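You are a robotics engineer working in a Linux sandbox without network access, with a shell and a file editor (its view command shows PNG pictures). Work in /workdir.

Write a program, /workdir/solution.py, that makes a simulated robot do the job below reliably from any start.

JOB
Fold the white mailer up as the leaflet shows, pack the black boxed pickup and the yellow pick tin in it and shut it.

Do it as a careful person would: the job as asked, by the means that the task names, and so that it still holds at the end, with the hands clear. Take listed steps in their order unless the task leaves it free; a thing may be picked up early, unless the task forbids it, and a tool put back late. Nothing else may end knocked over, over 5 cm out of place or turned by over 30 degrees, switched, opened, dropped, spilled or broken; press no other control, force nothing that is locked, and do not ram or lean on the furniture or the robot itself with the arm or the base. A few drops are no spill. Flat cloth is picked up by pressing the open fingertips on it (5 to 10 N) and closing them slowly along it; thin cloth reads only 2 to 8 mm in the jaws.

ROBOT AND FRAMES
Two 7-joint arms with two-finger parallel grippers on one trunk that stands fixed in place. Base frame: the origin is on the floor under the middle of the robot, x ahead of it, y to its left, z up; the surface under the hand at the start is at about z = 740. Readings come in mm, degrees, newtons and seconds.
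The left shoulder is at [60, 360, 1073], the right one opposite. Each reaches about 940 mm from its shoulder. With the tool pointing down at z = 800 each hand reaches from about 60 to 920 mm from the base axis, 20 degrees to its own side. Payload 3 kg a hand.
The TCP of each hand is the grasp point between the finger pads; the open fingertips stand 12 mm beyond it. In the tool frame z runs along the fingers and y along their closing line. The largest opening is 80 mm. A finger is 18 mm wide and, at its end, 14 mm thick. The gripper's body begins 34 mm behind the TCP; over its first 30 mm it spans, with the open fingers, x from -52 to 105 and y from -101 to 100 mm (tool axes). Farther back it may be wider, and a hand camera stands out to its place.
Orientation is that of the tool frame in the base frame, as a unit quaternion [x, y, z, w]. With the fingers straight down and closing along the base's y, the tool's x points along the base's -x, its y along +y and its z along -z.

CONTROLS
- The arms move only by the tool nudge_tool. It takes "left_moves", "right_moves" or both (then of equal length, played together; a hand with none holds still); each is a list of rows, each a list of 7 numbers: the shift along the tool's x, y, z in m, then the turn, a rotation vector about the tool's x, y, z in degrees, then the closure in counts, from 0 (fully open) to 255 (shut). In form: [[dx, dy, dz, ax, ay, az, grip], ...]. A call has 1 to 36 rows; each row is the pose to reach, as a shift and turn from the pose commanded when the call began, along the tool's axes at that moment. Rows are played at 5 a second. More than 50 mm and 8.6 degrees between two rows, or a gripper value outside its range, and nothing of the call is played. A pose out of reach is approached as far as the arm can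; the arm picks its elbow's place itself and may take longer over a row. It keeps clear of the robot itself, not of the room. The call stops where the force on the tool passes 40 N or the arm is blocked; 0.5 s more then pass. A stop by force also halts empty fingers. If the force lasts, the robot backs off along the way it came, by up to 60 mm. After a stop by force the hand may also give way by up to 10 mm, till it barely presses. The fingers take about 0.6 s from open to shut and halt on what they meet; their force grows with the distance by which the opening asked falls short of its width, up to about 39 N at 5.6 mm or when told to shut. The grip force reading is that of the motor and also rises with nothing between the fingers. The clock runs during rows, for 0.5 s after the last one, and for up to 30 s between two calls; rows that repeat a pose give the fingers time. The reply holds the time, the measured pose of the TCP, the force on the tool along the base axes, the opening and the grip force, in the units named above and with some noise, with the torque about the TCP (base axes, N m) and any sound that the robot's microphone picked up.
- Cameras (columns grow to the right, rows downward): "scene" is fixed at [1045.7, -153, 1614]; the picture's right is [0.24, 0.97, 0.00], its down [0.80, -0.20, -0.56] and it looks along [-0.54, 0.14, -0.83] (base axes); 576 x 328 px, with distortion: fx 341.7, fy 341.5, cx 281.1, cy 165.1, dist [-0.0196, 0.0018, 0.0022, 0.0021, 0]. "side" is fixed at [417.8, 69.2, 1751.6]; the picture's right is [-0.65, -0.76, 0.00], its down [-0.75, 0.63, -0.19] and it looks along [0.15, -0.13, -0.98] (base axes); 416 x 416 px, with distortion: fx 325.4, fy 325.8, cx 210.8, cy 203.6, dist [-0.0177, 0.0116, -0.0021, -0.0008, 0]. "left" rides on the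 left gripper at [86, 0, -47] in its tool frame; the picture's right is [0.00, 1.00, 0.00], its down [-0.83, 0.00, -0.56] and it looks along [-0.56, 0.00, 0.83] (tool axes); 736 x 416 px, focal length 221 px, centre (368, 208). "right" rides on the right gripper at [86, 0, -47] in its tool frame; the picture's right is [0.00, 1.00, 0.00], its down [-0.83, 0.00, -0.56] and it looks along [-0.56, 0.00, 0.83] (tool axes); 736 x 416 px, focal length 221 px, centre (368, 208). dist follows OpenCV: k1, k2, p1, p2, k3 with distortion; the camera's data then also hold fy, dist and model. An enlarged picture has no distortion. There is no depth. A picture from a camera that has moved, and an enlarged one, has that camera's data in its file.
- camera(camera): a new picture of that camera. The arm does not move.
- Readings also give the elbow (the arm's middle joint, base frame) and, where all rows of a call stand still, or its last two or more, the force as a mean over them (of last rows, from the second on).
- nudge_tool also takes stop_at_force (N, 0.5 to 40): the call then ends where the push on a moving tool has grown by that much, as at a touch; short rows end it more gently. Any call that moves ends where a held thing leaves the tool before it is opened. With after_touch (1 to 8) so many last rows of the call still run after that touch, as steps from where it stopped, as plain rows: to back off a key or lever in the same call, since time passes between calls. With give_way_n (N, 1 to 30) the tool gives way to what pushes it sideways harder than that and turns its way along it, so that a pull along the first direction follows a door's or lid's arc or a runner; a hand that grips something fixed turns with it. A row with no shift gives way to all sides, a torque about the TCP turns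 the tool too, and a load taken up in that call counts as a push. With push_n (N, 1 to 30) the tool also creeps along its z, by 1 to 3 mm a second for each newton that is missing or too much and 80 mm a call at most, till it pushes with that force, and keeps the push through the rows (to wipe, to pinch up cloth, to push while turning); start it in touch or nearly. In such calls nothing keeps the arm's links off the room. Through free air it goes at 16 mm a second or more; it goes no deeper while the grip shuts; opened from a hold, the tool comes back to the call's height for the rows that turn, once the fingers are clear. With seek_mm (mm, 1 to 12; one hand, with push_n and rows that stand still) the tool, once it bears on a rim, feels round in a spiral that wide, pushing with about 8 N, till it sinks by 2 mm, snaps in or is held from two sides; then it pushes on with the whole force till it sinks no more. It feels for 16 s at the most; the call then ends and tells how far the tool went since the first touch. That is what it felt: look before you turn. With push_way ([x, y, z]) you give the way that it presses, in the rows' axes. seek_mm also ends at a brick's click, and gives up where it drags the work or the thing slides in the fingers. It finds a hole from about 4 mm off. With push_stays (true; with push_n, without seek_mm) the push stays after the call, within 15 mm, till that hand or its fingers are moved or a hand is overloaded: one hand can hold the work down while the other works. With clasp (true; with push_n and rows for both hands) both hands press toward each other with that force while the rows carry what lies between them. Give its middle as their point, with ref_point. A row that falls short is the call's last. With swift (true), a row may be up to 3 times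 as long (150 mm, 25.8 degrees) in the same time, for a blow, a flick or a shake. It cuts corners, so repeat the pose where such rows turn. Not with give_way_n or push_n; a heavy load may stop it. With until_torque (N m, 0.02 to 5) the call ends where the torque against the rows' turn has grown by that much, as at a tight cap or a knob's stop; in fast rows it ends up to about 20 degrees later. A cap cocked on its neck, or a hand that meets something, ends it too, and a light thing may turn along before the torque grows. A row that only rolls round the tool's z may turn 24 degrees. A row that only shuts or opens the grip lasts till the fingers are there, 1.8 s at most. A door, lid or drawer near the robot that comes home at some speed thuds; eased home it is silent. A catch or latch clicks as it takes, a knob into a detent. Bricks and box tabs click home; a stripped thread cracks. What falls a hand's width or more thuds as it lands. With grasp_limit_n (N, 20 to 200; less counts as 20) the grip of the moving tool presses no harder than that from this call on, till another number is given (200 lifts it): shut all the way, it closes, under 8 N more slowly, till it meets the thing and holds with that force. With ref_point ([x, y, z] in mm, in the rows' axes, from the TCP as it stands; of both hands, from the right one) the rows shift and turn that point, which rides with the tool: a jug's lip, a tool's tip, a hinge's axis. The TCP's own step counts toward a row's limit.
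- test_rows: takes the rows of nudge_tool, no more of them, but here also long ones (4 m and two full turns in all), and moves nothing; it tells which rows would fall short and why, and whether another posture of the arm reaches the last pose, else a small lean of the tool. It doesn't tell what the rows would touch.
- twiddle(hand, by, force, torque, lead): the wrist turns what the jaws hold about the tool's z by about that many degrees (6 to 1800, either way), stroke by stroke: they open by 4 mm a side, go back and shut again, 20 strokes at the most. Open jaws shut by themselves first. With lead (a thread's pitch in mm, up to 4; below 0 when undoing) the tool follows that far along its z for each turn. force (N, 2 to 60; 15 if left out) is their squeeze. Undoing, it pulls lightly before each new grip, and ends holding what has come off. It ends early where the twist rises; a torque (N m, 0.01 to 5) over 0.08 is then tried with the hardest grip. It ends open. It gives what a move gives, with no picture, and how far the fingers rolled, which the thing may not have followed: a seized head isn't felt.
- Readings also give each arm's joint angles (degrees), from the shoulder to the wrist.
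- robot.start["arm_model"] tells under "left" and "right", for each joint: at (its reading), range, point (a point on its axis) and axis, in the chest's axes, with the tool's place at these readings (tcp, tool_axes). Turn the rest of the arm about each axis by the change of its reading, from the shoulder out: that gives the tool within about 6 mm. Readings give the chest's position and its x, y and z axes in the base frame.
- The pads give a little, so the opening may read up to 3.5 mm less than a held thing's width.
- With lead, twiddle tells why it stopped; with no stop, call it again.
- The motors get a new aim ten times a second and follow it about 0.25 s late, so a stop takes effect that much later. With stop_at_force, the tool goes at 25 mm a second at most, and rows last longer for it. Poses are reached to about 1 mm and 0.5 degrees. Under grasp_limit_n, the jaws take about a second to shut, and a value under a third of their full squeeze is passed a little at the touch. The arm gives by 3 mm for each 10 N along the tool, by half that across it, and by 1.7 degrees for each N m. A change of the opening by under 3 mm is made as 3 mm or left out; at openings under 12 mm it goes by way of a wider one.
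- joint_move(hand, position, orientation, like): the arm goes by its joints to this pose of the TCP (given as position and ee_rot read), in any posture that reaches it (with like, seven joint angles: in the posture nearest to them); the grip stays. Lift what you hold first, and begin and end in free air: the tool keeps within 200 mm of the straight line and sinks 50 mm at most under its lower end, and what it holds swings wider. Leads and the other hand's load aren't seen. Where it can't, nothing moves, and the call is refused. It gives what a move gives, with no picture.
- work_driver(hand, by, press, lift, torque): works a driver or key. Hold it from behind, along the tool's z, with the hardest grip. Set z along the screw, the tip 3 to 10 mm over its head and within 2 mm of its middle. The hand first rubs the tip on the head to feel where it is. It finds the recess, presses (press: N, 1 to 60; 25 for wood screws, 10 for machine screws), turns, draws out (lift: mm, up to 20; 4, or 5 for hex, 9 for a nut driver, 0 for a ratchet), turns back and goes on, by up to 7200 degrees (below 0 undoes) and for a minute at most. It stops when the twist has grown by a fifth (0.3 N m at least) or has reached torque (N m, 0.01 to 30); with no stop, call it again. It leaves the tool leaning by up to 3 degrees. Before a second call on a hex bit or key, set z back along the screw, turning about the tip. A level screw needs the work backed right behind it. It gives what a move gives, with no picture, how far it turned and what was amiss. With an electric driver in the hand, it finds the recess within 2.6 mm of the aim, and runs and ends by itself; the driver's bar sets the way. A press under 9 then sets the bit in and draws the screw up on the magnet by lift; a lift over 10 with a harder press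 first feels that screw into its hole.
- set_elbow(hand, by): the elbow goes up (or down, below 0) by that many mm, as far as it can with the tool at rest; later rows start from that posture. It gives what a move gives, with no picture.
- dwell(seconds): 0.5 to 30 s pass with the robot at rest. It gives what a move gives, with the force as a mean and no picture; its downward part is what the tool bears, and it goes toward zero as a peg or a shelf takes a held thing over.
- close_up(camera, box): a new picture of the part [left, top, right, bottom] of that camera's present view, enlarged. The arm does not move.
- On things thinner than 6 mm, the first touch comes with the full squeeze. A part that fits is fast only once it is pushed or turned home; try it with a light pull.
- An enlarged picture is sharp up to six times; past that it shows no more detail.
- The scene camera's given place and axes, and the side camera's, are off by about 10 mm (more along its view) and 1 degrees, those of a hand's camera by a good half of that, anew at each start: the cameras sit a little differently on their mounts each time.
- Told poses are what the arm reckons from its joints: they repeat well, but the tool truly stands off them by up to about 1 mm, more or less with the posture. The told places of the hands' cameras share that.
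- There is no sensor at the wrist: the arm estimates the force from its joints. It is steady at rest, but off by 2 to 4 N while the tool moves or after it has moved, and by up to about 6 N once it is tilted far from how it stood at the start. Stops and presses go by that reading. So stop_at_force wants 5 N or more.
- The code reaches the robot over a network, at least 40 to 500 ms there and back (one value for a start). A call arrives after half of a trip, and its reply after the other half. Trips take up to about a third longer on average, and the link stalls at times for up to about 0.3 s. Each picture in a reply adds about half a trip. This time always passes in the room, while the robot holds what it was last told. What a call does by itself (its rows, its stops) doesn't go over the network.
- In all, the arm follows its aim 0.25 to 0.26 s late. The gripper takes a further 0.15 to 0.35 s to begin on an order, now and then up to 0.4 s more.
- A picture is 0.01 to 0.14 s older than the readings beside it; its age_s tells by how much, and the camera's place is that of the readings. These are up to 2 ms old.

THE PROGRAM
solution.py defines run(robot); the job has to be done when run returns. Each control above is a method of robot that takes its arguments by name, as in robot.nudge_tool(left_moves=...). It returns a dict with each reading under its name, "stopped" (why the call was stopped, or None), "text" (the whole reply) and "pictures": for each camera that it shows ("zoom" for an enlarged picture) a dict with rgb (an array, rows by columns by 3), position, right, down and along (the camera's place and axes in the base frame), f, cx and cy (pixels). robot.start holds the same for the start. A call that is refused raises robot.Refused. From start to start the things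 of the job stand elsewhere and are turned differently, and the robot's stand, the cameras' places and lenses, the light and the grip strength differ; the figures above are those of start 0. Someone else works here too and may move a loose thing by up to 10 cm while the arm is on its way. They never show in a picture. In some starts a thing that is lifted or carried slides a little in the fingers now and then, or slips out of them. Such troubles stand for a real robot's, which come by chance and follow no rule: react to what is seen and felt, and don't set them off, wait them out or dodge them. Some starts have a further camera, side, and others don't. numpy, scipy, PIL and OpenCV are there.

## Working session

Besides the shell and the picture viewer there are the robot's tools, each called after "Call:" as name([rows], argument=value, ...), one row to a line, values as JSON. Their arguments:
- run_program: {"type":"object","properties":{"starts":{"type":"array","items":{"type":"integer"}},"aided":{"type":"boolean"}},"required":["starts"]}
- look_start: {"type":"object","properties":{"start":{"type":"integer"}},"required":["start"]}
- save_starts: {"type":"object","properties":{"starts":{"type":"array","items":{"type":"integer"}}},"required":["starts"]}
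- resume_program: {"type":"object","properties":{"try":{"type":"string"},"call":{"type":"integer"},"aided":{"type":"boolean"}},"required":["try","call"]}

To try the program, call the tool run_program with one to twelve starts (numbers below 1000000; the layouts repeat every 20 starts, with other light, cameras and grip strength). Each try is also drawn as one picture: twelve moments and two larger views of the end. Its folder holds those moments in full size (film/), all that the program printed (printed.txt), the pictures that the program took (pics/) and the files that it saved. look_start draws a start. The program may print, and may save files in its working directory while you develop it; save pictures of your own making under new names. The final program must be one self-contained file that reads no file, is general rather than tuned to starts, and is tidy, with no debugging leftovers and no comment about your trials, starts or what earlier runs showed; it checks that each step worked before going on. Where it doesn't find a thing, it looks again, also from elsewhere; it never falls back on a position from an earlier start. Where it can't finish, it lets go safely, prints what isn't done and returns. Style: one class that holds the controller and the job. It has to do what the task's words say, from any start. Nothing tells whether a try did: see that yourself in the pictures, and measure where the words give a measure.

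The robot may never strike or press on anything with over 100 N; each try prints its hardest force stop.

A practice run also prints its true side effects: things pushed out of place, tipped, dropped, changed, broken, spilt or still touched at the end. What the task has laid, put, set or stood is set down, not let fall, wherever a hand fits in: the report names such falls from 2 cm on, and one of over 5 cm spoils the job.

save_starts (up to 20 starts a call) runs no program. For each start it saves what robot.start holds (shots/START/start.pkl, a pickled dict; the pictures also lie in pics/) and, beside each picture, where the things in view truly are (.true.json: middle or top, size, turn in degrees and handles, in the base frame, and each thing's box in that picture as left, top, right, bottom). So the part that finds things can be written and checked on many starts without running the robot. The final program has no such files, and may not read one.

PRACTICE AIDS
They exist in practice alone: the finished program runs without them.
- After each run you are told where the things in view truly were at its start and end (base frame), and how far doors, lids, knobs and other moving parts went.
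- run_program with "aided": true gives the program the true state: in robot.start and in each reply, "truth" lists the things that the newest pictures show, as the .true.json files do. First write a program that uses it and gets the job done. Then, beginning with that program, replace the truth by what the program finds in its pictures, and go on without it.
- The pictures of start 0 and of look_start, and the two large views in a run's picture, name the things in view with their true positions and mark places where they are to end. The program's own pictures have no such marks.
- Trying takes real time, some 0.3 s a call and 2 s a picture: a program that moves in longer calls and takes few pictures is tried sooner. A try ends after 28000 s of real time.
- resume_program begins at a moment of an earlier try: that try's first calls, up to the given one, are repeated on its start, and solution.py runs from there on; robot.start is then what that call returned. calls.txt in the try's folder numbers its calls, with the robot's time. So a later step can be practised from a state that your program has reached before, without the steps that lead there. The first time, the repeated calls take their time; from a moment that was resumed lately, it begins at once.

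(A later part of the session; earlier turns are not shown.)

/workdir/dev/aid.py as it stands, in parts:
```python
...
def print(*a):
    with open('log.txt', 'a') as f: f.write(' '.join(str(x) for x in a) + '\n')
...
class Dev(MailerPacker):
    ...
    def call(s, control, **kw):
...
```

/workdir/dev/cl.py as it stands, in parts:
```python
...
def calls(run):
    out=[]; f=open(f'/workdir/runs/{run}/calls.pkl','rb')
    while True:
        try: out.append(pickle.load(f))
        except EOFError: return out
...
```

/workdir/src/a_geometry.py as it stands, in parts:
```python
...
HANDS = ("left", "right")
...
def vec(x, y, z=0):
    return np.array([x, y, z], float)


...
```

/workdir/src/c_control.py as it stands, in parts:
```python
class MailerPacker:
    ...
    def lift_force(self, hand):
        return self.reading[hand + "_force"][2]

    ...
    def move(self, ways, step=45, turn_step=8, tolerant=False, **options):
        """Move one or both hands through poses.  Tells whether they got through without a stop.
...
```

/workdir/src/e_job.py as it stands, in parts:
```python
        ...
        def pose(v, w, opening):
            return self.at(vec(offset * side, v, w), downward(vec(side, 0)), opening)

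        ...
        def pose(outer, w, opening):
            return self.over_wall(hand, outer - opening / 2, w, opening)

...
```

```bash
cd /workdir && cat > /tmp/sl.py <<'E'
import sys; sys.path.insert(0,'dev')
from cl import *
for run in sys.argv[1:]:
    C=calls(run)
    for i,c in enumerate(C):
        if c['op']=='slide' and 'push_n' in c['kw']:
            r=c['reply']; p=C[i-1]['reply']
            print(run[-2:],c['n'],len(c['kw']['left_moves']),(r.get('stopped') or 'ok')[11:30],'dt %.1f'%(r['time']-p['time']))
            for h in ('left','right'):
                R=Rotation.from_quat(r[h+'_ee_rot']).as_matrix()
                print('    ',h[0],np.array(p[h+'_position']),'d',np.array(r[h+'_position'])-p[h+'_position'],'F0',np.array(p[h+'_force']),'F',np.array(r[h+'_force']),'q',np.round(r[h+'_joint angles']).astype(int))
E
python3 /tmp/sl.py 097_start33 097_start21 | cut -c1-190; python3 - <<'E'
import sys; sys.path.insert(0,'/workdir/dev')
from cl import *
print([c for c in calls('097_start33') if c['n']==129][0]['reply']['text'])
E
```

```text
33 20 36  dt 8.0
     l [298.3 110.2 755.3] d [22.1 46.3  0. ] F0 [-1.8  1.8  2.9] F [-3.8 -0.8  6.6] q [-20  27  40 156 -81  17  10]
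     r [ 432.6 -160.4  755.2] d [-90.6  15.8   0. ] F0 [-0.9  0.   0.8] F [ 2.7 -1.7  6.6] q [ -3  24  26 154 -67  11  -6]
33 21 7  dt 2.2
     l [320.4 156.5 755.3] d [4.4 5.9 0. ] F0 [-3.8 -0.8  6.6] F [-3.9 -1.4  8.9] q [-21  27  39 156 -80  17   6]
     r [ 342.  -144.6  755.2] d [-17.    4.9  -0.1] F0 [ 2.7 -1.7  6.6] F [ 1.1 -1.2  8.4] q [  0  23  25 155 -68  10   1]
33 129 36 row 6 (right hand): dt 1.9
     l [318.1 156.4 755.4] d [8.3 0.  0.1] F0 [ 0.2  0.3 -0.2] F [-1.2  1.3 -1. ] q [ -6  23  27 156 -73  11  95]
     r [ 334.8 -207.8  755.2] d [ 9.5 -0.6  0.8] F0 [-1.   0.2  3.1] F [-0.1 -0.2  1.7] q [-29  26  38 157 -82  16  86]
33 147 36 row 4 (right hand): dt 1.4
     l [326.7 155.1 755.3] d [ 4.5 -0.1  0.3] F0 [-0.1  0.   2. ] F [-0.2  1.8  1.2] q [-19  27  39 155 -78  17  96]
     r [ 338.6 -209.1  755.2] d [4.2 0.2 0.1] F0 [-0.7 -0.4  1.4] F [-1.4  0.3  1.9] q [-30  26  39 157 -83  16  87]
33 165 36 row 8 (right hand): dt 2.3
     l [332.6 154.4 755.3] d [14.7 -0.5  0.4] F0 [-1.2  0.3  1.5] F [ 0.2  0.9 -0.4] q [-20  28  40 153 -76  18  93]
     r [ 342.  -209.5  755.2] d [14.  -1.2  0.1] F0 [-1.9  0.3  2.1] F [-2.  -0.2  0.4] q [-32  28  41 156 -81  18  85]
33 183 36 row 5 (right hand): dt 1.8
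     l [348.1 152.8 755.4] d [ 8.2 -0.7  0.2] F0 [0.  0.3 1.1] F [-0.4  0.3  0.2] q [ -8  25  28 153 -66  12  85]
     r [ 349.4 -210.9  755.2] d [ 9.5 -0.2  0.2] F0 [-1.4  0.9  1.2] F [-0.1  0.6  1.6] q [-35  29  43 155 -82  19  85]
33 201 36 row 3 (right hand): dt 1.5
     l [354.3 152.6 755.5] d [ 2.1 -0.4 -0.4] F0 [-0.8 -0.1 -0.6] F [ 1.5 -1.   0.8] q [ -9  25  30 153 -67  13  85]
     r [ 354.4 -212.2  754.9] d [3.6 0.5 0.4] F0 [-2.  -0.6  3. ] F [-0.6  0.3  1.4] q [-45  35  52 155 -87  27  87]
33 219 36 row 7 (right hand): dt 2.2
     l [359.  150.8 755.3] d [13.4  0.5  0.3] F0 [-2.2 -0.3  1.5] F [ 0.1  0.  -0.8] q [-11  26  31 151 -65  15  81]
     r [ 355.9 -213.8  755.3] d [14.   0.8 -0.4] F0 [-3.9 -0.9  2.4] F [-2.5 -0.9 -0.3] q [-45  35  52 154 -85  27  86]
33 237 36 row 5 (right hand): dt 1.8
     l [371.5 151.1 755.3] d [ 8.6 -0.8  0.2] F0 [-1.7  0.   1.2] F [-0.8  1.  -0.8] q [-14  27  33 150 -65  16  80]
     r [ 365.9 -213.2  755.2] d [ 8.8 -0.1  0.3] F0 [-1.   0.   3.9] F [-1.2 -0.5  0.1] q [-32  28  40 154 -77  18  82]
33 255 36 row 3 (right hand): dt 1.5
     l [379.3 150.  755.5] d [ 2.  -0.2  0. ] F0 [ 0.9 -1.3 -0.1] F [ 1.5 -0.4  0.6] q [-14  28  34 150 -66  16  80]
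     r [ 370.3 -214.1  755.2] d [2.7 0.5 0. ] F0 [-2.  -1.7  1.9] F [-0.6 -0.7  2.5] q [-33  28  41 154 -78  18  84]
21 20 36 row 14 (left hand): dt 3.4
     l [385.8 273.4 755.6] d [ -8.4 -28.2   0.2] F0 [-1.7  0.2  1.8] F [-1.5  0.5  1.5] q [-53  36  53 154 -86  28  -7]
     r [408.5 -90.3 755.3] d [-12.1 -26.7   0.2] F0 [-0.4  0.7  3.1] F [0.6 0.  0.3] q [-30  42  52 143 -77  33  86]
21 38 36  dt 7.9
     l [380.8 248.4 755.6] d [-29.1 -85.8  -0.3] F0 [-2.2  2.4  1. ] F [-1.   5.8  9.7] q [-30  32  47 153 -81  23 -88]
     r [ 397.5 -115.1  755.3] d [-44.3 -84.6  -0.1] F0 [-0.7  0.2  1.9] F [ 1.8  3.5 10.1] q [-28  27  39 155 -80  17  87]
21 39 1  dt 0.8
     l [351.7 162.6 755.3] d [-0.2 -1.9  0.3] F0 [-1.   5.8  9.7] F [-1.8  2.8  5.7] q [-30  32  47 152 -80  23 -89]
     r [ 353.2 -199.7  755.2] d [-1.6 -2.7  0.2] F0 [ 1.8  3.5 10.1] F [2.6 3.1 8.7] q [-28  27  39 156 -80  17  87]
21 169 13 row 4 (left hand):  dt 1.5
     l [349.7 173.6 755.8] d [ 3.8 -0.8 -0.1] F0 [-3.   0.   2.3] F [-1.8  1.   0.9] q [-26  29  41 154 -78  19  88]
     r [ 344.8 -190.8  755.2] d [3.7 0.2 0.2] F0 [-1.4  1.1  2.5] F [ 0.7 -0.3  1.4] q [-30  28  42 155 -81  19   0]
21 187 13  dt 3.3
     l [353.7 174.  755.6] d [12.5 -1.9 -0.1] F0 [-3.   1.4  0.3] F [-5.6  3.1  8.9] q [-30  31  44 152 -78  22 -93]
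     r [ 348.9 -190.   755.3] d [17.5 -2.3 -0.2] F0 [0.2 0.5 2.1] F [-2.7 -2.   8.8] q [-41  36  51 153 -84  27  -3]
21 259 36  dt 7.9
     l [361.7 171.2 755.6] d [91.8 10.1 -0.1] F0 [-1.   1.2  2.1] F [-3.4  0.9  4.1] q [-18  30  32 143 -56  19  65]
     r [ 359.3 -193.3  755.4] d [95.5 11.4 -0.4] F0 [-0.5  0.3  2.3] F [-3.  -0.4  8.1] q [-29  36  42 141 -66  25  71]
21 260 2  dt 1.0
     l [453.5 181.3 755.5] d [2.4 0.1 0.1] F0 [-3.4  0.9  4.1] F [-4.7 -0.4  8.1] q [-18  30  32 142 -55  19  64]
     r [ 454.8 -181.9  755. ] d [1.7 0.6 0.2] F0 [-3.  -0.4  8.1] F [-3.4 -0.7  8.3] q [-29  36  42 141 -65  26  70]
21 279 13  dt 3.3
     l [449.4 180.6 755.8] d [ 7.   1.2 -0.2] F0 [-2.1  1.3  1.4] F [-4.5  2.9 11.4] q [-18  31  33 142 -56  19  65]
     r [ 434.5 -183.1  755.2] d [22.   0.5  0. ] F0 [-0.8  0.7  2.3] F [-3.5 -0.5  7.4] q [-19  31  33 142 -56  20  64]
time: 374.3
left_position: [326.4, 156.4, 755.5]
left_ee_rot: [-0.024, 1.0, 0.0, 0.0]
left_force: [-1.2, 1.3, -1.0]
left_ft_torque: [-0.02, -0.48, -0.04]
left_width: 0.0
left_grip_force: 26.5
left_joint angles: [-5.8, 22.9, 27.0, 156.1, -73.0, 10.6, 94.8]
left_elbow: [254.1, 342.0, 1334.9]
right_position: [344.3, -208.4, 756.0]
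right_ee_rot: [-0.022, 1.0, 0.0, 0.0]
right_force: [-0.1, -0.2, 1.7]
right_ft_torque: [0.01, -0.14, 0.08]
right_width: 0.0
right_grip_force: 0.0
right_joint angles: [-28.8, 25.8, 38.4, 157.0, -81.8, 15.9, 85.6]
right_elbow: [256.1, -408.9, 1329.1]
left joints allow a turn about the tool's z of: [300.0, -130.0]
right joints allow a turn about the tool's z of: [30.0, -290.0]
chest position: [0.1, -0.0, 1072.9]
chest axes: [[1.0, 0.0, 0.0], [0.0, 1.0, 0.0], [0.0, 0.0, 1.0]]
stops so far: 1, the hardest at 40 N
stopped in row 6 (right hand): the force on the tool passed its limit at 40 N (the readings are from after the stop); the commanded pose is now the measured one
```

```bash
cd /workdir && cat src/a_geometry.py
```

```text
"""Fold the white mailer, pack the boxed pickup and the pick tin in it, and shut it.

Every step follows one pattern: look, work, let go, look again, and repeat the
work if the pictures do not show its result.  Looking fits a hinged model of the
mailer to the pictures of the two hand cameras.

Lengths are in mm, angles in degrees and forces in N.  The box frame has its
origin on the table under the middle of the mailer's base, u to the robot's
right, v toward the lid and w up.  A pose is (position, rotation, jaw opening).
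"""
from functools import lru_cache, partial

import cv2
import numpy as np
from numpy import interp
from scipy.spatial.transform import Rotation

HANDS = ("left", "right")
OTHER = {"left": "right", "right": "left"}
SIDE = {"left": -1, "right": 1}
UP = np.array([0.0, 0.0, 1.0])
TABLE = 740.0
CARD = 2.7
PICKUP, TIN = "pickup", "pick tin"
ITEM_SIZE = {PICKUP: (88, 40, 18), TIN: (49, 49, 16)}
SLIDE_SPOTS = [(-182, 182), (-182, 120), (-120, 182), (-120, 120), (-182, 55), (-55, 182)]  # u of the two hands


# ---------------------------------------------------------------- geometry

def vec(x, y, z=0):
    return np.array([x, y, z], float)


def unit(v):
    return v / np.linalg.norm(v, axis=-1, keepdims=True)


def cross(a, b):
    return vec(a[1] * b[2] - a[2] * b[1], a[2] * b[0] - a[0] * b[2], a[0] * b[1] - a[1] * b[0])


def sin(angle):
    return np.sin(np.radians(angle))


def cos(angle):
    return np.cos(np.radians(angle))


def turn(axis, angle):
    return cv2.Rodrigues(axis * np.radians(angle))[0]


def rotvec(rotation):
    return Rotation.from_matrix(rotation).as_rotvec(degrees=True)


def lean(toward, angle):
    """The rotation that tips the vertical toward a level unit vector."""
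    return turn(cross(UP, toward), angle)


def downward(x_axis):
    """The tool's rotation with the fingers down and the camera toward x_axis."""
    return np.column_stack([x_axis, cross(-UP, x_axis), -UP])


def blend(a, b, fractions):
    """Positions and rotations at fractions of the way from pose a to pose b."""
    change = rotvec(a[1].T @ b[1])
    return [(a[0] + (b[0] - a[0]) * f, a[1] @ turn(change, f)) for f in fractions]


def fractions(a, b, step, turn_step):
    """Even fractions that cut the way from pose a to pose b into small enough steps."""
    count = max(np.linalg.norm(b[0] - a[0]) / step, np.linalg.norm(rotvec(a[1].T @ b[1])) / turn_step)
    count = max(1, int(np.ceil(count - 1e-6)))
    return np.arange(1, count + 1) / count


def span(start, end, step):
    """Values from start to end, both included, at most step apart."""
    return np.linspace(start, end, int(abs(end - start) / step) + 2)


def box_distance(boxes, points):
    """The least signed distance from points to boxes, given as (low, high) for x, y and z."""
    if not len(points):
        return np.inf
    return box_distances(boxes, points).min()


def box_distances(boxes, points):
    d = np.maximum(boxes[:, ::2] - points[:, None], points[:, None] - boxes[:, 1::2])
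    return (np.linalg.norm(np.maximum(d, 0), axis=2) + np.minimum(d.max(2), 0)).min(1)


# ---------------------------------------------------------------- the hands

TIP = vec(0, 0, 11.6)
HALF_FINGER, FINGER = 8.7, 13.5
CAMERA = vec(86, 0, -47)
HAND_BODY = np.array([
    [-20, 20, -103, 103, -100, -34], [-32, 32, -100, 100, -112, -85], [-53, -20, -18, 18, -82, -42],
    [72, 112, -15, 15, -82, -46], [20, 72, -10, 10, -95, -70],
    [-40, 40, -40, 40, -260, -100], [-25, 25, 40, 90, -155, -115]], float)


def hand_boxes(opening):
    """The hand as boxes in the tool frame."""
    y = opening / 2
    return np.vstack([HAND_BODY, [
        [-10, 10, y, y + 22, -34, -10], [-10, 10, -y - 22, -y, -34, -10],
        [-HALF_FINGER, HALF_FINGER, y, y + FINGER, -10, TIP[2]],
        [-HALF_FINGER, HALF_FINGER, -y - FINGER, -y, -10, TIP[2]]]])


@lru_cache(maxsize=None)
def hand_points(opening):
    """Points along the edges of the hand's boxes, for a whole number of mm of opening."""
    points = []
    for box in hand_boxes(opening):
        grid = np.meshgrid(*[span(box[2 * i], box[2 * i + 1], 18) for i in range(3)])
        grid = np.stack(grid, -1).reshape(-1, 3)
        points.append(grid[(np.isclose(grid, box[::2]) | np.isclose(grid, box[1::2])).sum(1) >= 2])
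    return np.vstack(points)


def hand_height(position, rotation, opening):
    """Height of the hand's lowest point over the table."""
    return (hand_points(round(opening)) @ rotation[2]).min() + position[2] - TABLE


def leading_corner(rotation, direction):
    """The point of the shut fingertips (tool frame) that leads along a direction."""
    d = np.clip(30 * rotation.T @ direction, -1, 1)
    return TIP + vec(HALF_FINGER * d[0], FINGER * d[1])


# ---------------------------------------------------------------- the arms

JOINT_RANGE = np.array([[-164, 164], [-99, 99], [-164, 164], [35, 174], [-164, 164], [-33, 179], [-209, 119]])
JOINT_POINTS = np.array([[0, 0, 0], [0, 0, 0], [0, 0, 316], [82.5, 0, 316], [0, 0, 700], [0, 0, 700], [-88, 0, 807]])
SHOULDER = {hand: vec(60, -360 * SIDE[hand], 1073) for hand in HANDS}
LINK_BALLS = [  # joint that carries them, first and last middle on the left arm, number, radius
    (3, (82.5, 0, 316), (0, 0, 407), 3, 60), (4, (0, 0, 407), (0, 0, 487), 3, 55),
    (4, (0, -60, 527), (0, -85, 700), 6, 45), (5, (0, 0, 700), (-88, 0, 700), 3, 52),
    (5, (-88, 0, 662), (-88, 0, 727), 2, 45), (6, (-88, 0, 757), (-88, 0, 797), 2, 45)]
BALL_MIDDLES = {hand: [(joint, np.linspace(a, b, n) * [1, -SIDE[hand], 1]) for joint, a, b, n, _ in LINK_BALLS]
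                for hand in HANDS}
BALL_RADIUS = np.concatenate([[radius] * n for *_, n, radius in LINK_BALLS])
FOREARM = 12  # so many of the balls make up the forearm


def arm_frames(hand, joints):
    """Tool position and rotation, the joints' points and axes, and the links' frames."""
    rotation, shift = np.eye(3), SHOULDER[hand]
    points, axes, links = [], [], []
    for i, (point, angle) in enumerate(zip(JOINT_POINTS, joints)):
        axis = vec(0, 1) if i % 2 else SIDE[hand] * UP
        points.append(rotation @ point + shift)
        axes.append(rotation @ axis)
        rotation = rotation @ turn(axis, angle)
        shift = points[-1] - rotation @ point
        links.append((rotation, shift))
    return rotation @ vec(-88, 0, 907) + shift, rotation, np.array(points), np.array(axes), links


def arm_shape(hand, joints):
    """Tool position and rotation, and the middles of the balls that stand for the links."""
    position, rotation, _, _, links = arm_frames(hand, joints)
    return position, rotation, np.vstack([m @ links[i][0].T + links[i][1] for i, m in BALL_MIDDLES[hand]])


def track(hand, joints, position, rotation):
    """The joint angles after a short move of the tool, with the least change as the robot does it."""
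    for _ in range(3):
        tool, attitude, points, axes, _ = arm_frames(hand, joints)
        error = np.r_[(position - tool) / 1000, 0.3 * cv2.Rodrigues(rotation @ attitude.T)[0].ravel()]
        if np.abs(error).max() < 2e-4:
            break
        jacobian = np.vstack([np.cross(axes, tool - points).T / 1000, 0.3 * axes.T])
        joints = joints + np.degrees(jacobian.T @ np.linalg.solve(jacobian @ jacobian.T + 1e-5 * np.eye(6), error))
    return joints


def joint_slack(joints):
    return np.minimum(joints - JOINT_RANGE[:, 0], JOINT_RANGE[:, 1] - joints).min()


def postures(hand, position, rotation):
    """(joint angles, the elbow's swivel outward) for the postures that reach a pose."""
    side = SIDE[hand]
    reach = position - SHOULDER[hand]
    bearing = np.degrees(np.arctan2(reach[1], reach[0]))
    heading = np.degrees(np.arctan2(-rotation[1, 0], -rotation[0, 0]))
    first = np.array([bearing * side, 20, 0, 125, 0, 35, ((bearing - heading) * side + 225) % 360 - 225])
    start, goal = arm_frames(hand, first)[:2], (position, rotation)
    for pose in blend(start, goal, fractions(start, goal, 80, 20)) + [goal]:
        first = track(hand, first, *pose)
    if np.linalg.norm(arm_frames(hand, first)[0] - position) > 2:
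        return []
    found = []
    for way in (1, -1):
        joints, drift = first, vec(way, 0) @ np.eye(3, 7)
        for i in range(26):
            tool, _, points, axes, _ = arm_frames(hand, joints)
            line, elbow = unit(points[4] - points[0]), points[3] - points[0]
            above = unit(UP - line * line[2])
            swivel = np.degrees(np.arctan2(-side * elbow @ cross(above, line), elbow @ above))
            wrapped = np.r_[joints[:6], (joints[6] + 225) % 360 - 225]
            if not -30 < swivel < 80:
                if i:
                    break
            elif joint_slack(wrapped) > 3 and all(np.abs(wrapped - other).max() > 9 for other, _ in found):
                found.append((wrapped, swivel))
            free = np.linalg.svd(np.vstack([np.cross(axes, tool - points).T / 1000, axes.T]))[2][-1]
            drift = free * np.sign(free @ drift)
            joints = track(hand, joints + 14 * drift, position, rotation)
    return found


def courses(hand, poses):
    """For each posture that can go on through all poses: its start, slack, swivel and shapes.

    The slack is small where a joint nears its end or has to race.
    """
    found = []
    for start, swivel in postures(hand, *poses[0][:2]):
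        joints, slack, shapes = start, joint_slack(start), [arm_shape(hand, start)]
        for a, b in zip(poses, poses[1:]):
            for pose in blend(a, b, fractions(a, b, 60, 15)):
                before, joints = joints, track(hand, joints, *pose)
                slack = min(slack, joint_slack(joints), 45 - np.abs(joints - before).max())
            shapes.append(arm_shape(hand, joints))
        if all(np.linalg.norm(shape[0] - pose[0]) < 2 for shape, pose in zip(shapes, poses)):
            found.append((start, slack, swivel, shapes))
    return found


def cramp(hand, position):
    """How much too near to its shoulder a place is for a hand that points down."""
    return max(0, 325 - np.linalg.norm((position - SHOULDER[hand])[:2]))


def forearm_gap(a, b):
    """The least gap between either arm's forearm and the other arm, for two arm shapes."""
    gaps = []
    for (_, _, balls), (position, rotation, others) in ((a, b), (b, a)):
        balls, radius = balls[:FOREARM], BALL_RADIUS[:FOREARM]
        gaps.append((box_distances(HAND_BODY[:5], (balls - position) @ rotation) - radius).min() + 10)
        gaps.append((np.linalg.norm(balls[:, None] - others, axis=2) - radius[:, None] - BALL_RADIUS).min())
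    return min(gaps)


def hand_gap(a, b):
    """The least gap between the hands at two poses."""
    if np.linalg.norm(a[0] - b[0]) > 400:
        return np.inf
    return min(box_distance(hand_boxes(q[2]), (hand_points(round(p[2])) @ p[1].T + p[0] - q[0]) @ q[1])
               for p, q in ((a, b), (b, a)))


def course_merit(course, other_shape):
    _, slack, swivel, shapes = course
    gap = min(forearm_gap(shape, other_shape) for shape in shapes)
    return min(gap - 25, 3 * (slack - 4), 45) - 0.1 * abs(swivel - 20)


# ---------------------------------------------------------------- the mailer

def build_panels():
    """name: (parent, the crease's distance from the middle, outward direction, outline when flat)."""
    def mirror(outline, su, sv=1):
        return [(su * u, sv * v) for u, v in outline]

    def across_u(half):
        return half + mirror(half[::-1], -1)

    def across_v(half):
        return half + mirror(half[::-1], 1, -1)

    panels = {
        "base": (None, 0, vec(0, 0), across_u([(88, -54), (88, 54)])),
        "front wall": ("base", 54, vec(0, -1), across_u([(4, -102.8), (8.7, -106.6), (10.5, -112.5),
                                                         (85.2, -112.5), (85.2, -54)])),
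        "back wall": ("base", 54, vec(0, 1), across_u([(85.2, 54), (85.2, 113)])),
        "lid": ("back wall", 113, vec(0, 1), across_u([(77.4, 113), (77.4, 217)])),
        "tuck flap": ("lid", 217, vec(0, 1), across_u([(72.3, 217), (72.3, 245), (69, 257.5), (59.8, 266.7),
                                                       (47.3, 270)]))}
    ear = [(85, 57), (130.5, 57), (134.5, 61), (134.5, 96), (110, 109), (85, 111)]
    wing = [(77.4, 114), (88, 116), (100, 125), (110, 135), (126.5, 158), (126.5, 193), (77.4, 210)]
    for name, side in SIDE.items():
        for part, parent, crease, outline in (
                ("front ear", "front wall", 85, mirror(ear, 1, -1)),
                ("back ear", "back wall", 85, ear),
                ("lid wing", "lid", 77.4, wing),
                ("outer wall", "base", 88, across_v([(88, 55.3), (147.3, 55.3)])),
                ("wall top", f"{name} outer wall", 147.3, across_v([(147.3, 51.3), (154.3, 51.3)])),
                ("inner wall", f"{name} wall top", 154.3, across_v([(154.3, 51.3), (210.7, 48.3)]))):
            panels[f"{name} {part}"] = (parent, crease, vec(side, 0), mirror(outline, side))
    return panels


PANELS = build_panels()
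HINGES = list(PANELS)[1:]


def side_wall(side):
    """The three hinges of a side wall, from the base outward."""
    return [f"{side} outer wall", f"{side} wall top", f"{side} inner wall"]


def panel_frames(angles):
    """Each panel's rotation and shift from where it lies flat, in the box frame."""
    frames = {"base": (np.eye(3), np.zeros(3))}
    for name in HINGES:
        parent, crease, outward, _ = PANELS[name]
        rotation, shift = frames[parent]
        fold = turn(cross(outward, UP), angles.get(name, 0))
        pivot = crease * outward + UP * CARD / 2
        frames[name] = (rotation @ fold, shift + rotation @ (pivot - fold @ pivot))
    return frames


def sample_panels():
    """Points on the flat mailer: along the outlines (with their outward normals) and inside them."""
    rim, normals, rim_panel, inner, inner_panel = [], [], [], [], []
    for index, (_, _, _, outline) in enumerate(PANELS.values()):
        corners = np.array(outline, np.float32)
        sense = np.sign(cv2.contourArea(corners, True))
        for a, b in zip(corners, np.roll(corners, -1, 0)):
            count = int(np.linalg.norm(b - a) / 7) + 1
            rim += [vec(*(a + (b - a) * (i + 0.5) / count), CARD / 2) for i in range(count)]
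            normals += [sense * unit(vec(b[1] - a[1], a[0] - b[0]))] * count
            rim_panel += [index] * count
        low, high = corners.min(0), corners.max(0)
        for u in np.arange(low[0] + 7, high[0] - 4, 14):
            for v in np.arange(low[1] + 7, high[1] - 4, 14):
                if cv2.pointPolygonTest(corners, (float(u), float(v)), True) > 3:
                    inner.append(vec(u, v, CARD / 2))
                    inner_panel.append(index)
    return map(np.array, (rim, normals, rim_panel, inner, inner_panel))


RIM, RIM_NORMAL, RIM_PANEL, INNER, INNER_PANEL = sample_panels()


def stacked_frames(angles, origin, axes):
    """The rotations and shifts of all panels as arrays, for a box frame with this origin and these axes."""
    rotations, shifts = map(np.array, zip(*panel_frames(angles).values()))
    return axes @ rotations, shifts @ axes.T + origin


def place(frames, points, panels):
    """Where points of the flat mailer are, given the frames of their panels."""
    return np.einsum("nij,nj->ni", frames[0][panels], points) + frames[1][panels]


def card_points(angles, origin, axes):
    return place(stacked_frames(angles, origin, axes), np.vstack([RIM, INNER]), np.r_[RIM_PANEL, INNER_PANEL])


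def item_outline(name):
    """The outline of an item seen from above, about its middle."""
    length, width, _ = ITEM_SIZE[name]
    if name == TIN:
        return np.array([vec(cos(a), sin(a)) * length / 2 for a in range(0, 360, 15)])
    corners = np.array([vec(1, 1), vec(-1, 1), vec(-1, -1), vec(1, -1)]) * vec(length, width) / 2
    return np.vstack([np.linspace(a, b, 7)[1:] for a, b in zip(corners, np.roll(corners, 1, 0))])
```

```bash
cd /workdir && cat dev/res.py; cat dev/mk.sh; python3 dev/cl.py 097_start33 122 131 right; python3 dev/cl.py 097_start33 122 131 left
```

```text
"python3 dev/res.py run call < body : builds solution.py that restores the state at that call and runs body(b)"
import sys,pickle,base64,subprocess,textwrap
sys.path.insert(0,'/workdir/dev'); from cl import calls
c=[c for c in calls(sys.argv[1]) if c['n']==int(sys.argv[2])][0]
open('/tmp/extra.py','w').write(f'''
import base64
def run(robot):
    b = Dev(robot); b.__dict__.update(pickle.loads(base64.b64decode({base64.b64encode(pickle.dumps(c['state']))!r}))); b.calls = {c['n']}
    try:
{textwrap.indent(sys.stdin.read(),' '*8)}
    except RuntimeError as e: print('ERROR', e)
    print('END %.0f' % b.reading['time'])
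''')
subprocess.run(['sh','/workdir/dev/mk.sh','see','/tmp/extra.py'])
#!/bin/bash
# mk.sh final | see   [extra file]
cd /workdir; cat src/a_geometry.py src/b_vision.py src/c_control.py src/d_look.py src/e_job.py > solution.py
[ "$1" != final ] && cat dev/aid.py >> solution.py
[ -n "$2" ] && cat $2 >> solution.py
python3 -m py_compile solution.py
123 joint  p [260.9  19.1 311.2] F [-0.1 -1.9  1.5] w0.0 g26.8 
124 nudge l p [261.1  19.  311.2] F [-0.6 -1.9  0.7] w0.0 g26.8 
125 nudge l p [261.1  19.  311.1] F [-0.6 -1.8  1.2] w0.0 g26.8 STOP
126 joint  p [310.8 221.2 108.4] F [-0.9 -1.7  1.3] w0.0 g26.4 
127 nudge r p [182.1  -8.2  10.7] F [ 0.1 -2.1  0.3] w0.0 g26.5 
128 nudge r p [182.3  -8.3   3.6] F [-0.2 -1.   3.1] w0.0 g26.5 STOP
129 nudge lr p [183.3   1.2   4.4] F [ 0.2 -0.1  1.7] w0.0 g0.0 STOP
130 nudge r p [183.5   1.   17.3] F [ 0.  -2.1  0.4] w0.0 g0.1 
131 nudge r p [309.9 221.6 108.5] F [-0.1 -1.2  2.1] w0.0 g0.0 
123 joint  p [-288.3  249.   107.7] F [-1.9 -2.   0. ] w68.0 g0.1 
124 nudge l p [-181.7   -8.    10.8] F [ 0.  -1.8  1.7] w0.0 g26.1 
125 nudge l p [-182.3   -8.1    3.8] F [-1.7 -1.1  2.1] w0.0 g26.9 STOP
126 joint  p [-182.2   -8.     3.8] F [-1.3 -1.5  1.8] w0.0 g26.0 
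127 nudge r p [-182.2   -8.     3.8] F [0.1 0.4 0.9] w0.0 g27.0 
128 nudge r p [-182.3   -8.     3.8] F [-0.3  0.2 -0.2] w0.0 g26.8 STOP
129 nudge lr p [-181.9    0.3    3.9] F [-1.4 -1.1 -1. ] w0.0 g26.5 STOP
130 nudge r p [-181.9    0.3    3.7] F [-0.8 -1.2 -0.8] w0.0 g26.0 
131 nudge r p [-182.     0.3    3.7] F [-2.2 -0.5  0.8] w0.0 g26.6 
```

```bash
cd /workdir && python3 dev/cl.py 097_start29 53 70 left TF lid| cut -c1-120;  python3 dev/cl.py 097_start29 53 70 right TF lid | cut -c1-120 | head -3; cat dev/ed.py
```

```text
53 joint  p [-201.3   22.6  305.8] F [ 0.4 -0.1  0.9] w0.0 g29.3 lid=0.0 
54 nudge r p [-201.2   22.5  305.8] F [0.3 0.3 0.8] w0.0 g29.9 TF=-0.0 lid=0.0 
55 nudge r p [-201.2   22.5  305.8] F [0.3 0.  0.8] w0.0 g29.3 TF=-0.0 lid=0.0 
56 nudge r p [-201.1   22.5  305.8] F [0.2 0.3 0.9] w0.0 g29.1 TF=0.0 lid=-0.0 STOP
57 nudge r p [-201.2   22.5  305.8] F [0.1 0.4 0.9] w0.0 g29.4 TF=0.0 lid=0.0 
58 nudge r p [-201.1   22.4  305.9] F [0.2 0.7 1. ] w0.0 g29.7 TF=0.0 lid=0.0 
59 nudge r p [-201.1   22.1  306.1] F [0.5 0.3 0.9] w0.0 g29.4 TF=0.1 lid=-0.0 
60 nudge r p [-201.2   22.2  306. ] F [0.1 0.3 0.7] w0.0 g29.6 TF=3.6 lid=-0.0 
61 nudge r p [-201.2   22.   306.1] F [0.2 0.6 0.7] w0.0 g29.2 TF=0.1 lid=-0.0 
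62 dwell  p [-201.2   22.2  306.1] F [-0.   0.4  0.5] w0.0 g28.9 TF=0.1 lid=-0.0 
63 nudge r p [-201.1   22.5  305.9] F [0.3 0.2 0.6] w0.0 g29.9 TF=0.1 lid=0.0 
64 nudge r p [-201.1   22.5  305.8] F [0.3 0.3 0.6] w0.0 g29.2 TF=0.1 lid=0.0 
65 nudge r p [-201.3   22.6  305.8] F [-0.1  0.7  0.9] w0.0 g29.6 lid=0.0 
66 joint  p [-201.3   22.8  305.7] F [0.6 0.5 0.6] w0.0 g28.9 
67 dwell  p [-201.3   22.7  305.7] F [0.6 0.5 0.6] w0.0 g29.2 
53 joint  p [299.9 126.4 107.8] F [ 0.7 -0.2  2.1] w0.0 g30.1 lid=0.0 
54 nudge r p [  0.1 244.2  10.8] F [0.8 0.4 2.5] w61.4 g0.1 TF=-0.0 lid=0.0 
55 nudge r p [  0.1 244.2  11. ] F [0.8 0.4 2.5] w61.4 g0.1 TF=-0.0 lid=0.0 
A,V,C,L,J=['/workdir/src/%s.py'%n for n in ('a_geometry','b_vision','c_control','d_look','e_job')]
def sub(path, old, new):
    s=open(path).read(); assert s.count(old)==1,(path,old[:70],s.count(old)); open(path,'w').write(s.replace(old,new))
def between(path, a, b, new):
    s=open(path).read(); i=s.index(a); j=s.index(b,i); open(path,'w').write(s[:i]+new+s[j:])
```

```bash
cd /workdir && python3 dev/res.py 097_start33 128 <<'E'
b.parked=set(); b.sent={h:(*b.pose(h)[:2],0) for h in HANDS}
z={h:b.pose(h)[0][2] for h in HANDS}
def shift(d,depth,step,**k):
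    ways={}
    for h in HANDS:
        p,r,_=b.sent[h]; p=p.copy(); p[2]=z[h]-depth
        ways[h]=[(p,r,0)]*2
    b.move(ways,step=1.2,tolerant=True)
    F=[b.lift_force(h) for h in HANDS]; p0=b.pose('right')[0]
    ok=b.move({h:[(b.sent[h][0]+d,b.sent[h][1],0)] for h in HANDS},step=step,tolerant=True,**k)
    b.call('camera',camera='scene')
    print(depth,step,k,'ok' if ok else b.reading['stopped'][:90],'F0',np.array(F),'F',np.array([b.lift_force(h) for h in HANDS]),b.pose('right')[0]-p0,b.T['white mailer']['centre'])
for depth,step in ((3.2,2.8),(3.2,1.5),(2,2.8),(5,2.8)):
    for d in (50,-50):
        shift(vec(d,0),depth,step,stop_at_force=18)
for depth,step in ((3.2,2.8),(3.2,4)):
    for d in (50,-50):
        shift(vec(d,0),depth,step)
E
```

```text
(no output)
```

Call:
resume_program(try="097_start33", call=128, aided=true)

```text
start 33: the program crashed; ended at 376 s after 3 calls; force stops 0; side effects: mailer left inner is still touched; picture: runs/098_start33/film.png
truly, at the start (base frame, mm): white mailer middle [387.0, -48.0, 741.0], turned -63.0 degrees; black boxed pickup middle [454.0, 294.0, 749.0], turned -133.0 degrees; white mailer inside top [390.0, -46.0, 743.0], turned -63.0 degrees; yellow pick tin middle [404.0, -318.0, 748.0], turned -84.0 degrees; white mailer left lid wing middle [491.0, 114.0, 741.0], turned to 0.0 degrees (shut 90.0, open 0.0); white mailer left back ear middle [412.0, 86.0, 741.0], turned to 0.0 degrees (shut 90.0, open 0.0); white mailer lid middle [535.0, 26.0, 741.0], turned to -0.0 degrees (shut 90.0, open 0.0); white mailer tuck flap middle [605.0, 61.0, 741.0], turned to -0.0 degrees (shut 90.0, open 0.0); white mailer back wall middle [462.0, -11.0, 741.0], turned to -0.0 degrees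 (shut 90.0, open 0.0); white mailer left outer wall middle [334.0, 57.0, 741.0], turned to -0.0 degrees (shut 90.0, open 0.0); white mailer left wall top middle [319.0, 87.0, 741.0], turned to 0.0 degrees (shut 90.0, open 0.0); white mailer left inner wall middle [305.0, 116.0, 741.0], turned to 0.0 degrees (shut 90.0, open 0.0); white mailer right inner wall middle [469.0, -212.0, 741.0], turned to 0.0 degrees (shut 90.0, open 0.0); white mailer right lid wing middle [579.0, -62.0, 741.0], turned to 0.0 degrees (shut 90.0, open 0.0); white mailer right wall top middle [454.0, -183.0, 741.0], turned to 0.0 degrees (shut 90.0, open 0.0); white mailer right back ear middle [509.0, -109.0, 741.0], turned to 0.0 degrees (shut 90.0, open 0.0)
truly, at the end (base frame, mm): white mailer middle [339.0, -24.0, 742.0], turned -87.0 degrees; black boxed pickup middle [454.0, 294.0, 749.0], turned -133.0 degrees; white mailer inside top [343.0, -24.0, 743.0], turned -87.0 degrees; yellow pick tin middle [404.0, -318.0, 748.0], turned -84.0 degrees; white mailer left inner wall middle [330.0, 159.0, 741.0], turned to 0.1 degrees (shut 90.0, open 0.0); white mailer right inner wall middle [349.0, -207.0, 742.0], turned to 0.1 degrees (shut 90.0, open 0.0); white mailer left wall top middle [332.0, 126.0, 741.0], turned to -0.1 degrees (shut 90.0, open 0.0); white mailer right wall top middle [347.0, -175.0, 742.0], turned to -0.1 degrees (shut 90.0, open 0.0); white mailer left outer wall middle [334.0, 93.0, 742.0], turned to -0.0 degrees (shut 90.0, open 0.0); white mailer right outer wall middle [345.0, -142.0, 742.0], turned to 0.0 degrees (shut 90.0, open 0.0); white mailer left back ear middle [394.0, 87.0, 769.0], turned to -8.5 degrees (shut 90.0, open 0.0); white mailer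 right back ear middle [404.0, -130.0, 769.0], turned to -8.5 degrees (shut 90.0, open 0.0); white mailer right front ear middle [264.0, -137.0, 750.0], turned to 0.0 degrees (shut 90.0, open 0.0); white mailer left front ear middle [253.0, 80.0, 750.0], turned to 0.0 degrees (shut 90.0, open 0.0); white mailer left lid wing middle [392.0, 77.0, 853.0], turned to 0.0 degrees (shut 90.0, open 0.0); white mailer right lid wing middle [402.0, -120.0, 853.0], turned to 0.0 degrees (shut 90.0, open 0.0)
truly, parts that move: white mailer left lid wing turns from 90 (shut) to 0 (open) degrees: 0 at the start, 0 to 0 on the way, 0 at the end; white mailer left back ear turns from 90 (shut) to 0 (open) degrees: 0 at the start, -20.1 to 0.2 on the way, -8.5 at the end; white mailer lid turns from 90 (shut) to 0 (open) degrees: -0 at the start, -0.1 to 17.2 on the way, 5.4 at the end; white mailer tuck flap turns from 90 (shut) to 0 (open) degrees: -0 at the start, -0 to 41.5 on the way, 21.3 at the end; white mailer back wall turns from 90 (shut) to 0 (open) degrees: -0 at the start, -0 to 145 on the way, 86.4 at the end; white mailer left outer wall turns from 90 (shut) to 0 (open) degrees: -0 at the start, -0 to 2.5 on the way, -0 at the end; white mailer left wall top turns from 90 (shut) to 0 (open) degrees: 0 at the start, -0.1 to 0 on the way, -0.1 at the end; white mailer left inner wall turns from 90 (shut) to 0 (open) degrees: 0 at the start, 0 to 0.1 on the way, 0.1 at the end
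Traceback (most recent call last):
  File "solution.py", line 1746, in run
    shift(vec(d,0),depth,step,stop_at_force=18)
    ~~~~~^^^^^^^^^^^^^^^^^^^^^^^^^^^^^^^^^^^^^^
  File "solution.py", line 1743, in shift
    print(depth,step,k,'ok' if ok else b.reading['stopped'][:90],'F0',np.array(F),'F',np.array([b.lift_force(h) for h in HANDS]),b.pose('right')[0]-p0,b.T['white mailer']['centre'])
                                       ~~~~~~~~~~~~~~~~~~~~^^^^^
TypeError: 'NoneType' object is not subscriptable
```

```bash
cd /workdir && sed -i "s/    b.call('camera',camera='scene')\$/    why=b.reading['stopped']; b.call('camera',camera='scene')/; s/b.reading\['stopped'\]\[:90\]/why[11:110]/" /tmp/extra.py && sh dev/mk.sh see /tmp/extra.py; tail -22 solution.py | cut -c1-150
```

```text
    try:
        b.parked=set(); b.sent={h:(*b.pose(h)[:2],0) for h in HANDS}
        z={h:b.pose(h)[0][2] for h in HANDS}
        def shift(d,depth,step,**k):
            ways={}
            for h in HANDS:
                p,r,_=b.sent[h]; p=p.copy(); p[2]=z[h]-depth
                ways[h]=[(p,r,0)]*2
            b.move(ways,step=1.2,tolerant=True)
            F=[b.lift_force(h) for h in HANDS]; p0=b.pose('right')[0]
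            ok=b.move({h:[(b.sent[h][0]+d,b.sent[h][1],0)] for h in HANDS},step=step,tolerant=True,**k)
            why=b.reading['stopped']; b.call('camera',camera='scene')
            print(depth,step,k,'ok' if ok else why[11:110],'F0',np.array(F),'F',np.array([b.lift_force(h) for h in HANDS]),b.pose('right')[0]-p0,b.T['
        for depth,step in ((3.2,2.8),(3.2,1.5),(2,2.8),(5,2.8)):
            for d in (50,-50):
                shift(vec(d,0),depth,step,stop_at_force=18)
        for depth,step in ((3.2,2.8),(3.2,4)):
            for d in (50,-50):
                shift(vec(d,0),depth,step)

    except RuntimeError as e: print('ERROR', e)
    print('END %.0f' % b.reading['time'])
```

Call:
resume_program(try="097_start33", call=128)

```text
start 33: the program crashed; ended at 376 s after 3 calls; force stops 0; side effects: mailer right inner is still touched; mailer left inner is still touched; picture: runs/099_start33/film.png
truly, at the start (base frame, mm): white mailer middle [387.0, -48.0, 741.0], turned -63.0 degrees; black boxed pickup middle [454.0, 294.0, 749.0], turned -133.0 degrees; white mailer inside top [390.0, -46.0, 743.0], turned -63.0 degrees; yellow pick tin middle [404.0, -318.0, 748.0], turned -84.0 degrees; white mailer left lid wing middle [491.0, 114.0, 741.0], turned to 0.0 degrees (shut 90.0, open 0.0); white mailer left back ear middle [412.0, 86.0, 741.0], turned to 0.0 degrees (shut 90.0, open 0.0); white mailer lid middle [535.0, 26.0, 741.0], turned to -0.0 degrees (shut 90.0, open 0.0); white mailer tuck flap middle [605.0, 61.0, 741.0], turned to -0.0 degrees (shut 90.0, open 0.0); white mailer back wall middle [462.0, -11.0, 741.0], turned to -0.0 degrees (shut 90.0, open 0.0); white mailer left outer wall middle [334.0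, 57.0, 741.0], turned to -0.0 degrees (shut 90.0, open 0.0); white mailer left wall top middle [319.0, 87.0, 741.0], turned to 0.0 degrees (shut 90.0, open 0.0); white mailer left inner wall middle [305.0, 116.0, 741.0], turned to 0.0 degrees (shut 90.0, open 0.0); white mailer right inner wall middle [469.0, -212.0, 741.0], turned to 0.0 degrees (shut 90.0, open 0.0); white mailer right lid wing middle [579.0, -62.0, 741.0], turned to 0.0 degrees (shut 90.0, open 0.0); white mailer right wall top middle [454.0, -183.0, 741.0], turned to 0.0 degrees (shut 90.0, open 0.0); white mailer right back ear middle [509.0, -109.0, 741.0], turned to 0.0 degrees (shut 90.0, open 0.0)
truly, at the end (base frame, mm): white mailer middle [340.0, -24.0, 741.0], turned -87.0 degrees; black boxed pickup middle [454.0, 294.0, 749.0], turned -133.0 degrees; white mailer inside top [344.0, -24.0, 743.0], turned -87.0 degrees; yellow pick tin middle [404.0, -318.0, 748.0], turned -84.0 degrees; white mailer right inner wall middle [348.0, -207.0, 742.0], turned to 0.1 degrees (shut 90.0, open 0.0); white mailer left inner wall middle [331.0, 159.0, 742.0], turned to 0.0 degrees (shut 90.0, open 0.0); white mailer left wall top middle [333.0, 126.0, 742.0], turned to -0.1 degrees (shut 90.0, open 0.0); white mailer right wall top middle [347.0, -175.0, 742.0], turned to -0.1 degrees (shut 90.0, open 0.0); white mailer left outer wall middle [334.0, 94.0, 742.0], turned to 0.0 degrees (shut 90.0, open 0.0); white mailer right outer wall middle [345.0, -142.0, 742.0], turned to 0.0 degrees (shut 90.0, open 0.0); white mailer left front ear middle [254.0, 81.0, 750.0], turned to 0.0 degrees (shut 90.0, open 0.0); white mailer right back ear middle [404.0, -130.0, 769.0], turned to -8.5 degrees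 (shut 90.0, open 0.0); white mailer left back ear middle [394.0, 87.0, 769.0], turned to -8.5 degrees (shut 90.0, open 0.0); white mailer right front ear middle [264.0, -137.0, 750.0], turned to 0.0 degrees (shut 90.0, open 0.0); white mailer left lid wing middle [392.0, 77.0, 853.0], turned to 0.0 degrees (shut 90.0, open 0.0); white mailer right lid wing middle [402.0, -120.0, 853.0], turned to 0.0 degrees (shut 90.0, open 0.0)
truly, parts that move: white mailer left lid wing turns from 90 (shut) to 0 (open) degrees: 0 at the start, 0 to 0 on the way, 0 at the end; white mailer left back ear turns from 90 (shut) to 0 (open) degrees: 0 at the start, -8.5 to 0 on the way, -8.5 at the end; white mailer lid turns from 90 (shut) to 0 (open) degrees: -0 at the start, -0 to -0 on the way, -0 at the end; white mailer tuck flap turns from 90 (shut) to 0 (open) degrees: -0 at the start, -0 to -0 on the way, -0 at the end; white mailer back wall turns from 90 (shut) to 0 (open) degrees: -0 at the start, -0 to -0 on the way, -0 at the end; white mailer left outer wall turns from 90 (shut) to 0 (open) degrees: -0 at the start, -0 to -0 on the way, 0 at the end; white mailer left wall top turns from 90 (shut) to 0 (open) degrees: 0 at the start, -0.1 to 0 on the way, -0.1 at the end; white mailer left inner wall turns from 90 (shut) to 0 (open) degrees: 0 at the start, 0 to 0.1 on the way, 0 at the end
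Traceback (most recent call last):
  File "solution.py", line 1746, in run
    shift(vec(d,0),depth,step,stop_at_force=18)
    ~~~~~^^^^^^^^^^^^^^^^^^^^^^^^^^^^^^^^^^^^^^
  File "solution.py", line 1743, in shift
    print(depth,step,k,'ok' if ok else why[11:110],'F0',np.array(F),'F',np.array([b.lift_force(h) for h in HANDS]),b.pose('right')[0]-p0,b.T['white mailer']['centre'])
                                                                                                                                         ~~~^^^^^^^^^^^^^^^^
KeyError: 'white mailer'
```

Call:
resume_program(try="097_start33", call=128, aided=true)

```text
start 33: the program ran to its end; ended at 438 s after 36 calls; force stops 0; side effects: mailer front is still touched; mailer left front ear is still touched; mailer right inner is still touched; mailer left inner is still touched; picture: runs/100_start33/film.png
truly, at the start (base frame, mm): white mailer middle [387.0, -48.0, 741.0], turned -63.0 degrees; black boxed pickup middle [454.0, 294.0, 749.0], turned -133.0 degrees; white mailer inside top [390.0, -46.0, 743.0], turned -63.0 degrees; yellow pick tin middle [404.0, -318.0, 748.0], turned -84.0 degrees; white mailer left lid wing middle [491.0, 114.0, 741.0], turned to 0.0 degrees (shut 90.0, open 0.0); white mailer left back ear middle [412.0, 86.0, 741.0], turned to 0.0 degrees (shut 90.0, open 0.0); white mailer lid middle [535.0, 26.0, 741.0], turned to -0.0 degrees (shut 90.0, open 0.0); white mailer tuck flap middle [605.0, 61.0, 741.0], turned to -0.0 degrees (shut 90.0, open 0.0); white mailer back wall middle [462.0, -11.0, 741.0], turned to -0.0 degrees (shut 90.0, open 0.0); white mailer left outer wall middle [334.0, 57.0, 741.0], turned to -0.0 degrees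 (shut 90.0, open 0.0); white mailer left wall top middle [319.0, 87.0, 741.0], turned to 0.0 degrees (shut 90.0, open 0.0); white mailer left inner wall middle [305.0, 116.0, 741.0], turned to 0.0 degrees (shut 90.0, open 0.0); white mailer right inner wall middle [469.0, -212.0, 741.0], turned to 0.0 degrees (shut 90.0, open 0.0); white mailer right lid wing middle [579.0, -62.0, 741.0], turned to 0.0 degrees (shut 90.0, open 0.0); white mailer right wall top middle [454.0, -183.0, 741.0], turned to 0.0 degrees (shut 90.0, open 0.0); white mailer right back ear middle [509.0, -109.0, 741.0], turned to 0.0 degrees (shut 90.0, open 0.0)
truly, at the end (base frame, mm): white mailer middle [228.0, -24.0, 741.0], turned -87.0 degrees; black boxed pickup middle [454.0, 294.0, 749.0], turned -133.0 degrees; white mailer inside top [232.0, -24.0, 743.0], turned -87.0 degrees; yellow pick tin middle [404.0, -318.0, 748.0], turned -84.0 degrees; white mailer right inner wall middle [238.0, -207.0, 742.0], turned to 0.1 degrees (shut 90.0, open 0.0); white mailer left inner wall middle [217.0, 158.0, 741.0], turned to 0.1 degrees (shut 90.0, open 0.0); white mailer left wall top middle [219.0, 126.0, 741.0], turned to -0.0 degrees (shut 90.0, open 0.0); white mailer right wall top middle [236.0, -175.0, 742.0], turned to -0.1 degrees (shut 90.0, open 0.0); white mailer left outer wall middle [221.0, 93.0, 741.0], turned to -0.1 degrees (shut 90.0, open 0.0); white mailer right outer wall middle [234.0, -142.0, 742.0], turned to 0.0 degrees (shut 90.0, open 0.0); white mailer left front ear middle [141.0, 79.0, 747.0], turned to 1.1 degrees (shut 90.0, open 0.0); white mailer left back ear middle [284.0, 87.0, 771.0], turned to -8.4 degrees (shut 90.0, open 0.0); white mailer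 right front ear middle [153.0, -138.0, 747.0], turned to 0.0 degrees (shut 90.0, open 0.0); white mailer right back ear middle [296.0, -129.0, 771.0], turned to -8.4 degrees (shut 90.0, open 0.0); white mailer left lid wing middle [292.0, 78.0, 855.0], turned to 0.0 degrees (shut 90.0, open 0.0); white mailer right lid wing middle [303.0, -119.0, 855.0], turned to 0.0 degrees (shut 90.0, open 0.0)
truly, parts that move: white mailer left lid wing turns from 90 (shut) to 0 (open) degrees: 0 at the start, 0 to 0 on the way, 0 at the end; white mailer left back ear turns from 90 (shut) to 0 (open) degrees: 0 at the start, -8.5 to 0 on the way, -8.4 at the end; white mailer lid turns from 90 (shut) to 0 (open) degrees: -0 at the start, -0 to -0 on the way, -0 at the end; white mailer tuck flap turns from 90 (shut) to 0 (open) degrees: -0 at the start, -0 to -0 on the way, -0 at the end; white mailer back wall turns from 90 (shut) to 0 (open) degrees: -0 at the start, -0 to -0 on the way, -0 at the end; white mailer left outer wall turns from 90 (shut) to 0 (open) degrees: -0 at the start, -2.7 to -0 on the way, -0.1 at the end; white mailer left wall top turns from 90 (shut) to 0 (open) degrees: 0 at the start, -0.1 to 0.7 on the way, -0 at the end; white mailer left inner wall turns from 90 (shut) to 0 (open) degrees: 0 at the start, 0 to 1.4 on the way, 0.1 at the end
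```

```bash
cd /workdir && cat runs/100_start33/log.txt | cut -c1-260
```

```text
3.2 2.8 {'stop_at_force': 18} row 4 (left hand): the force on the tool changed by as much as was asked; the commanded pose now li F0 [11.  13.4] F [0.4 0.6] [3.7 0.4 0.1] [340.0, -24.0, 742.0]
3.2 2.8 {'stop_at_force': 18} row 16 (left hand): the force on the tool changed by as much as was asked; the commanded pose now l F0 [11.5 11.9] F [1.1 2.3] [-36.4   0.    0.3] [304.0, -24.0, 742.0]
3.2 1.5 {'stop_at_force': 18} row 6 (right hand): the force on the tool changed by as much as was asked; the commanded pose now l F0 [13.  13.5] F [6.6 1.4] [3.7 0.1 0.1] [308.0, -24.0, 741.0]
3.2 1.5 {'stop_at_force': 18} row 34 (left hand): the force on the tool changed by as much as was asked; the commanded pose now l F0 [12.5 12.2] F [0.3 2.6] [-46.5  -0.7   0.2] [262.0, -25.0, 742.0]
2 2.8 {'stop_at_force': 18} row 3 (right hand): the force on the tool changed by as much as was asked; the commanded pose now l F0 [8.5 8.1] F [2.3 4.5] [ 3.5  0.2 -0.2] [265.0, -24.0, 742.0]
2 2.8 {'stop_at_force': 18} row 8 (right hand): the force on the tool changed by as much as was asked; the commanded pose now l F0 [17.5 17.1] F [1.9 0.8] [-13.4  -0.2   0.4] [249.0, -25.0, 742.0]
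  STOP 148 row 4 (left hand): the arm was blocked (hand on something outside); t
5 2.8 {'stop_at_force': 18} row 4 (left hand): the arm was blocked (hand on something outside); the commanded pose is now the m F0 [15.5 19.9] F [-0.3 -0.3] [3.5 0.4 0.2] [254.0, -25.0, 742.0]
5 2.8 {'stop_at_force': 18} row 13 (right hand): the force on the tool changed by as much as was asked; the commanded pose now  F0 [15.  18.6] F [3.8 0.5] [-26.7  -0.2   0.7] [226.0, -25.0, 742.0]
3.2 2.8 {} ok F0 [12.6 12.2] F [11.9 13.5] [47.7 -0.2 -0.4] [272.0, -25.0, 742.0]
3.2 2.8 {} ok F0 [12.1 13.1] F [ 9.  12.1] [-45.1  -0.6   0.4] [228.0, -25.0, 741.0]
3.2 4 {} ok F0 [ 9.  12.4] F [12.8 14.6] [45.3 -0.3  0.1] [272.0, -25.0, 742.0]
3.2 4 {} ok F0 [12.9 14. ] F [11.8 12.2] [-45.4   0.2  -0.1] [228.0, -24.0, 741.0]
END 437
```

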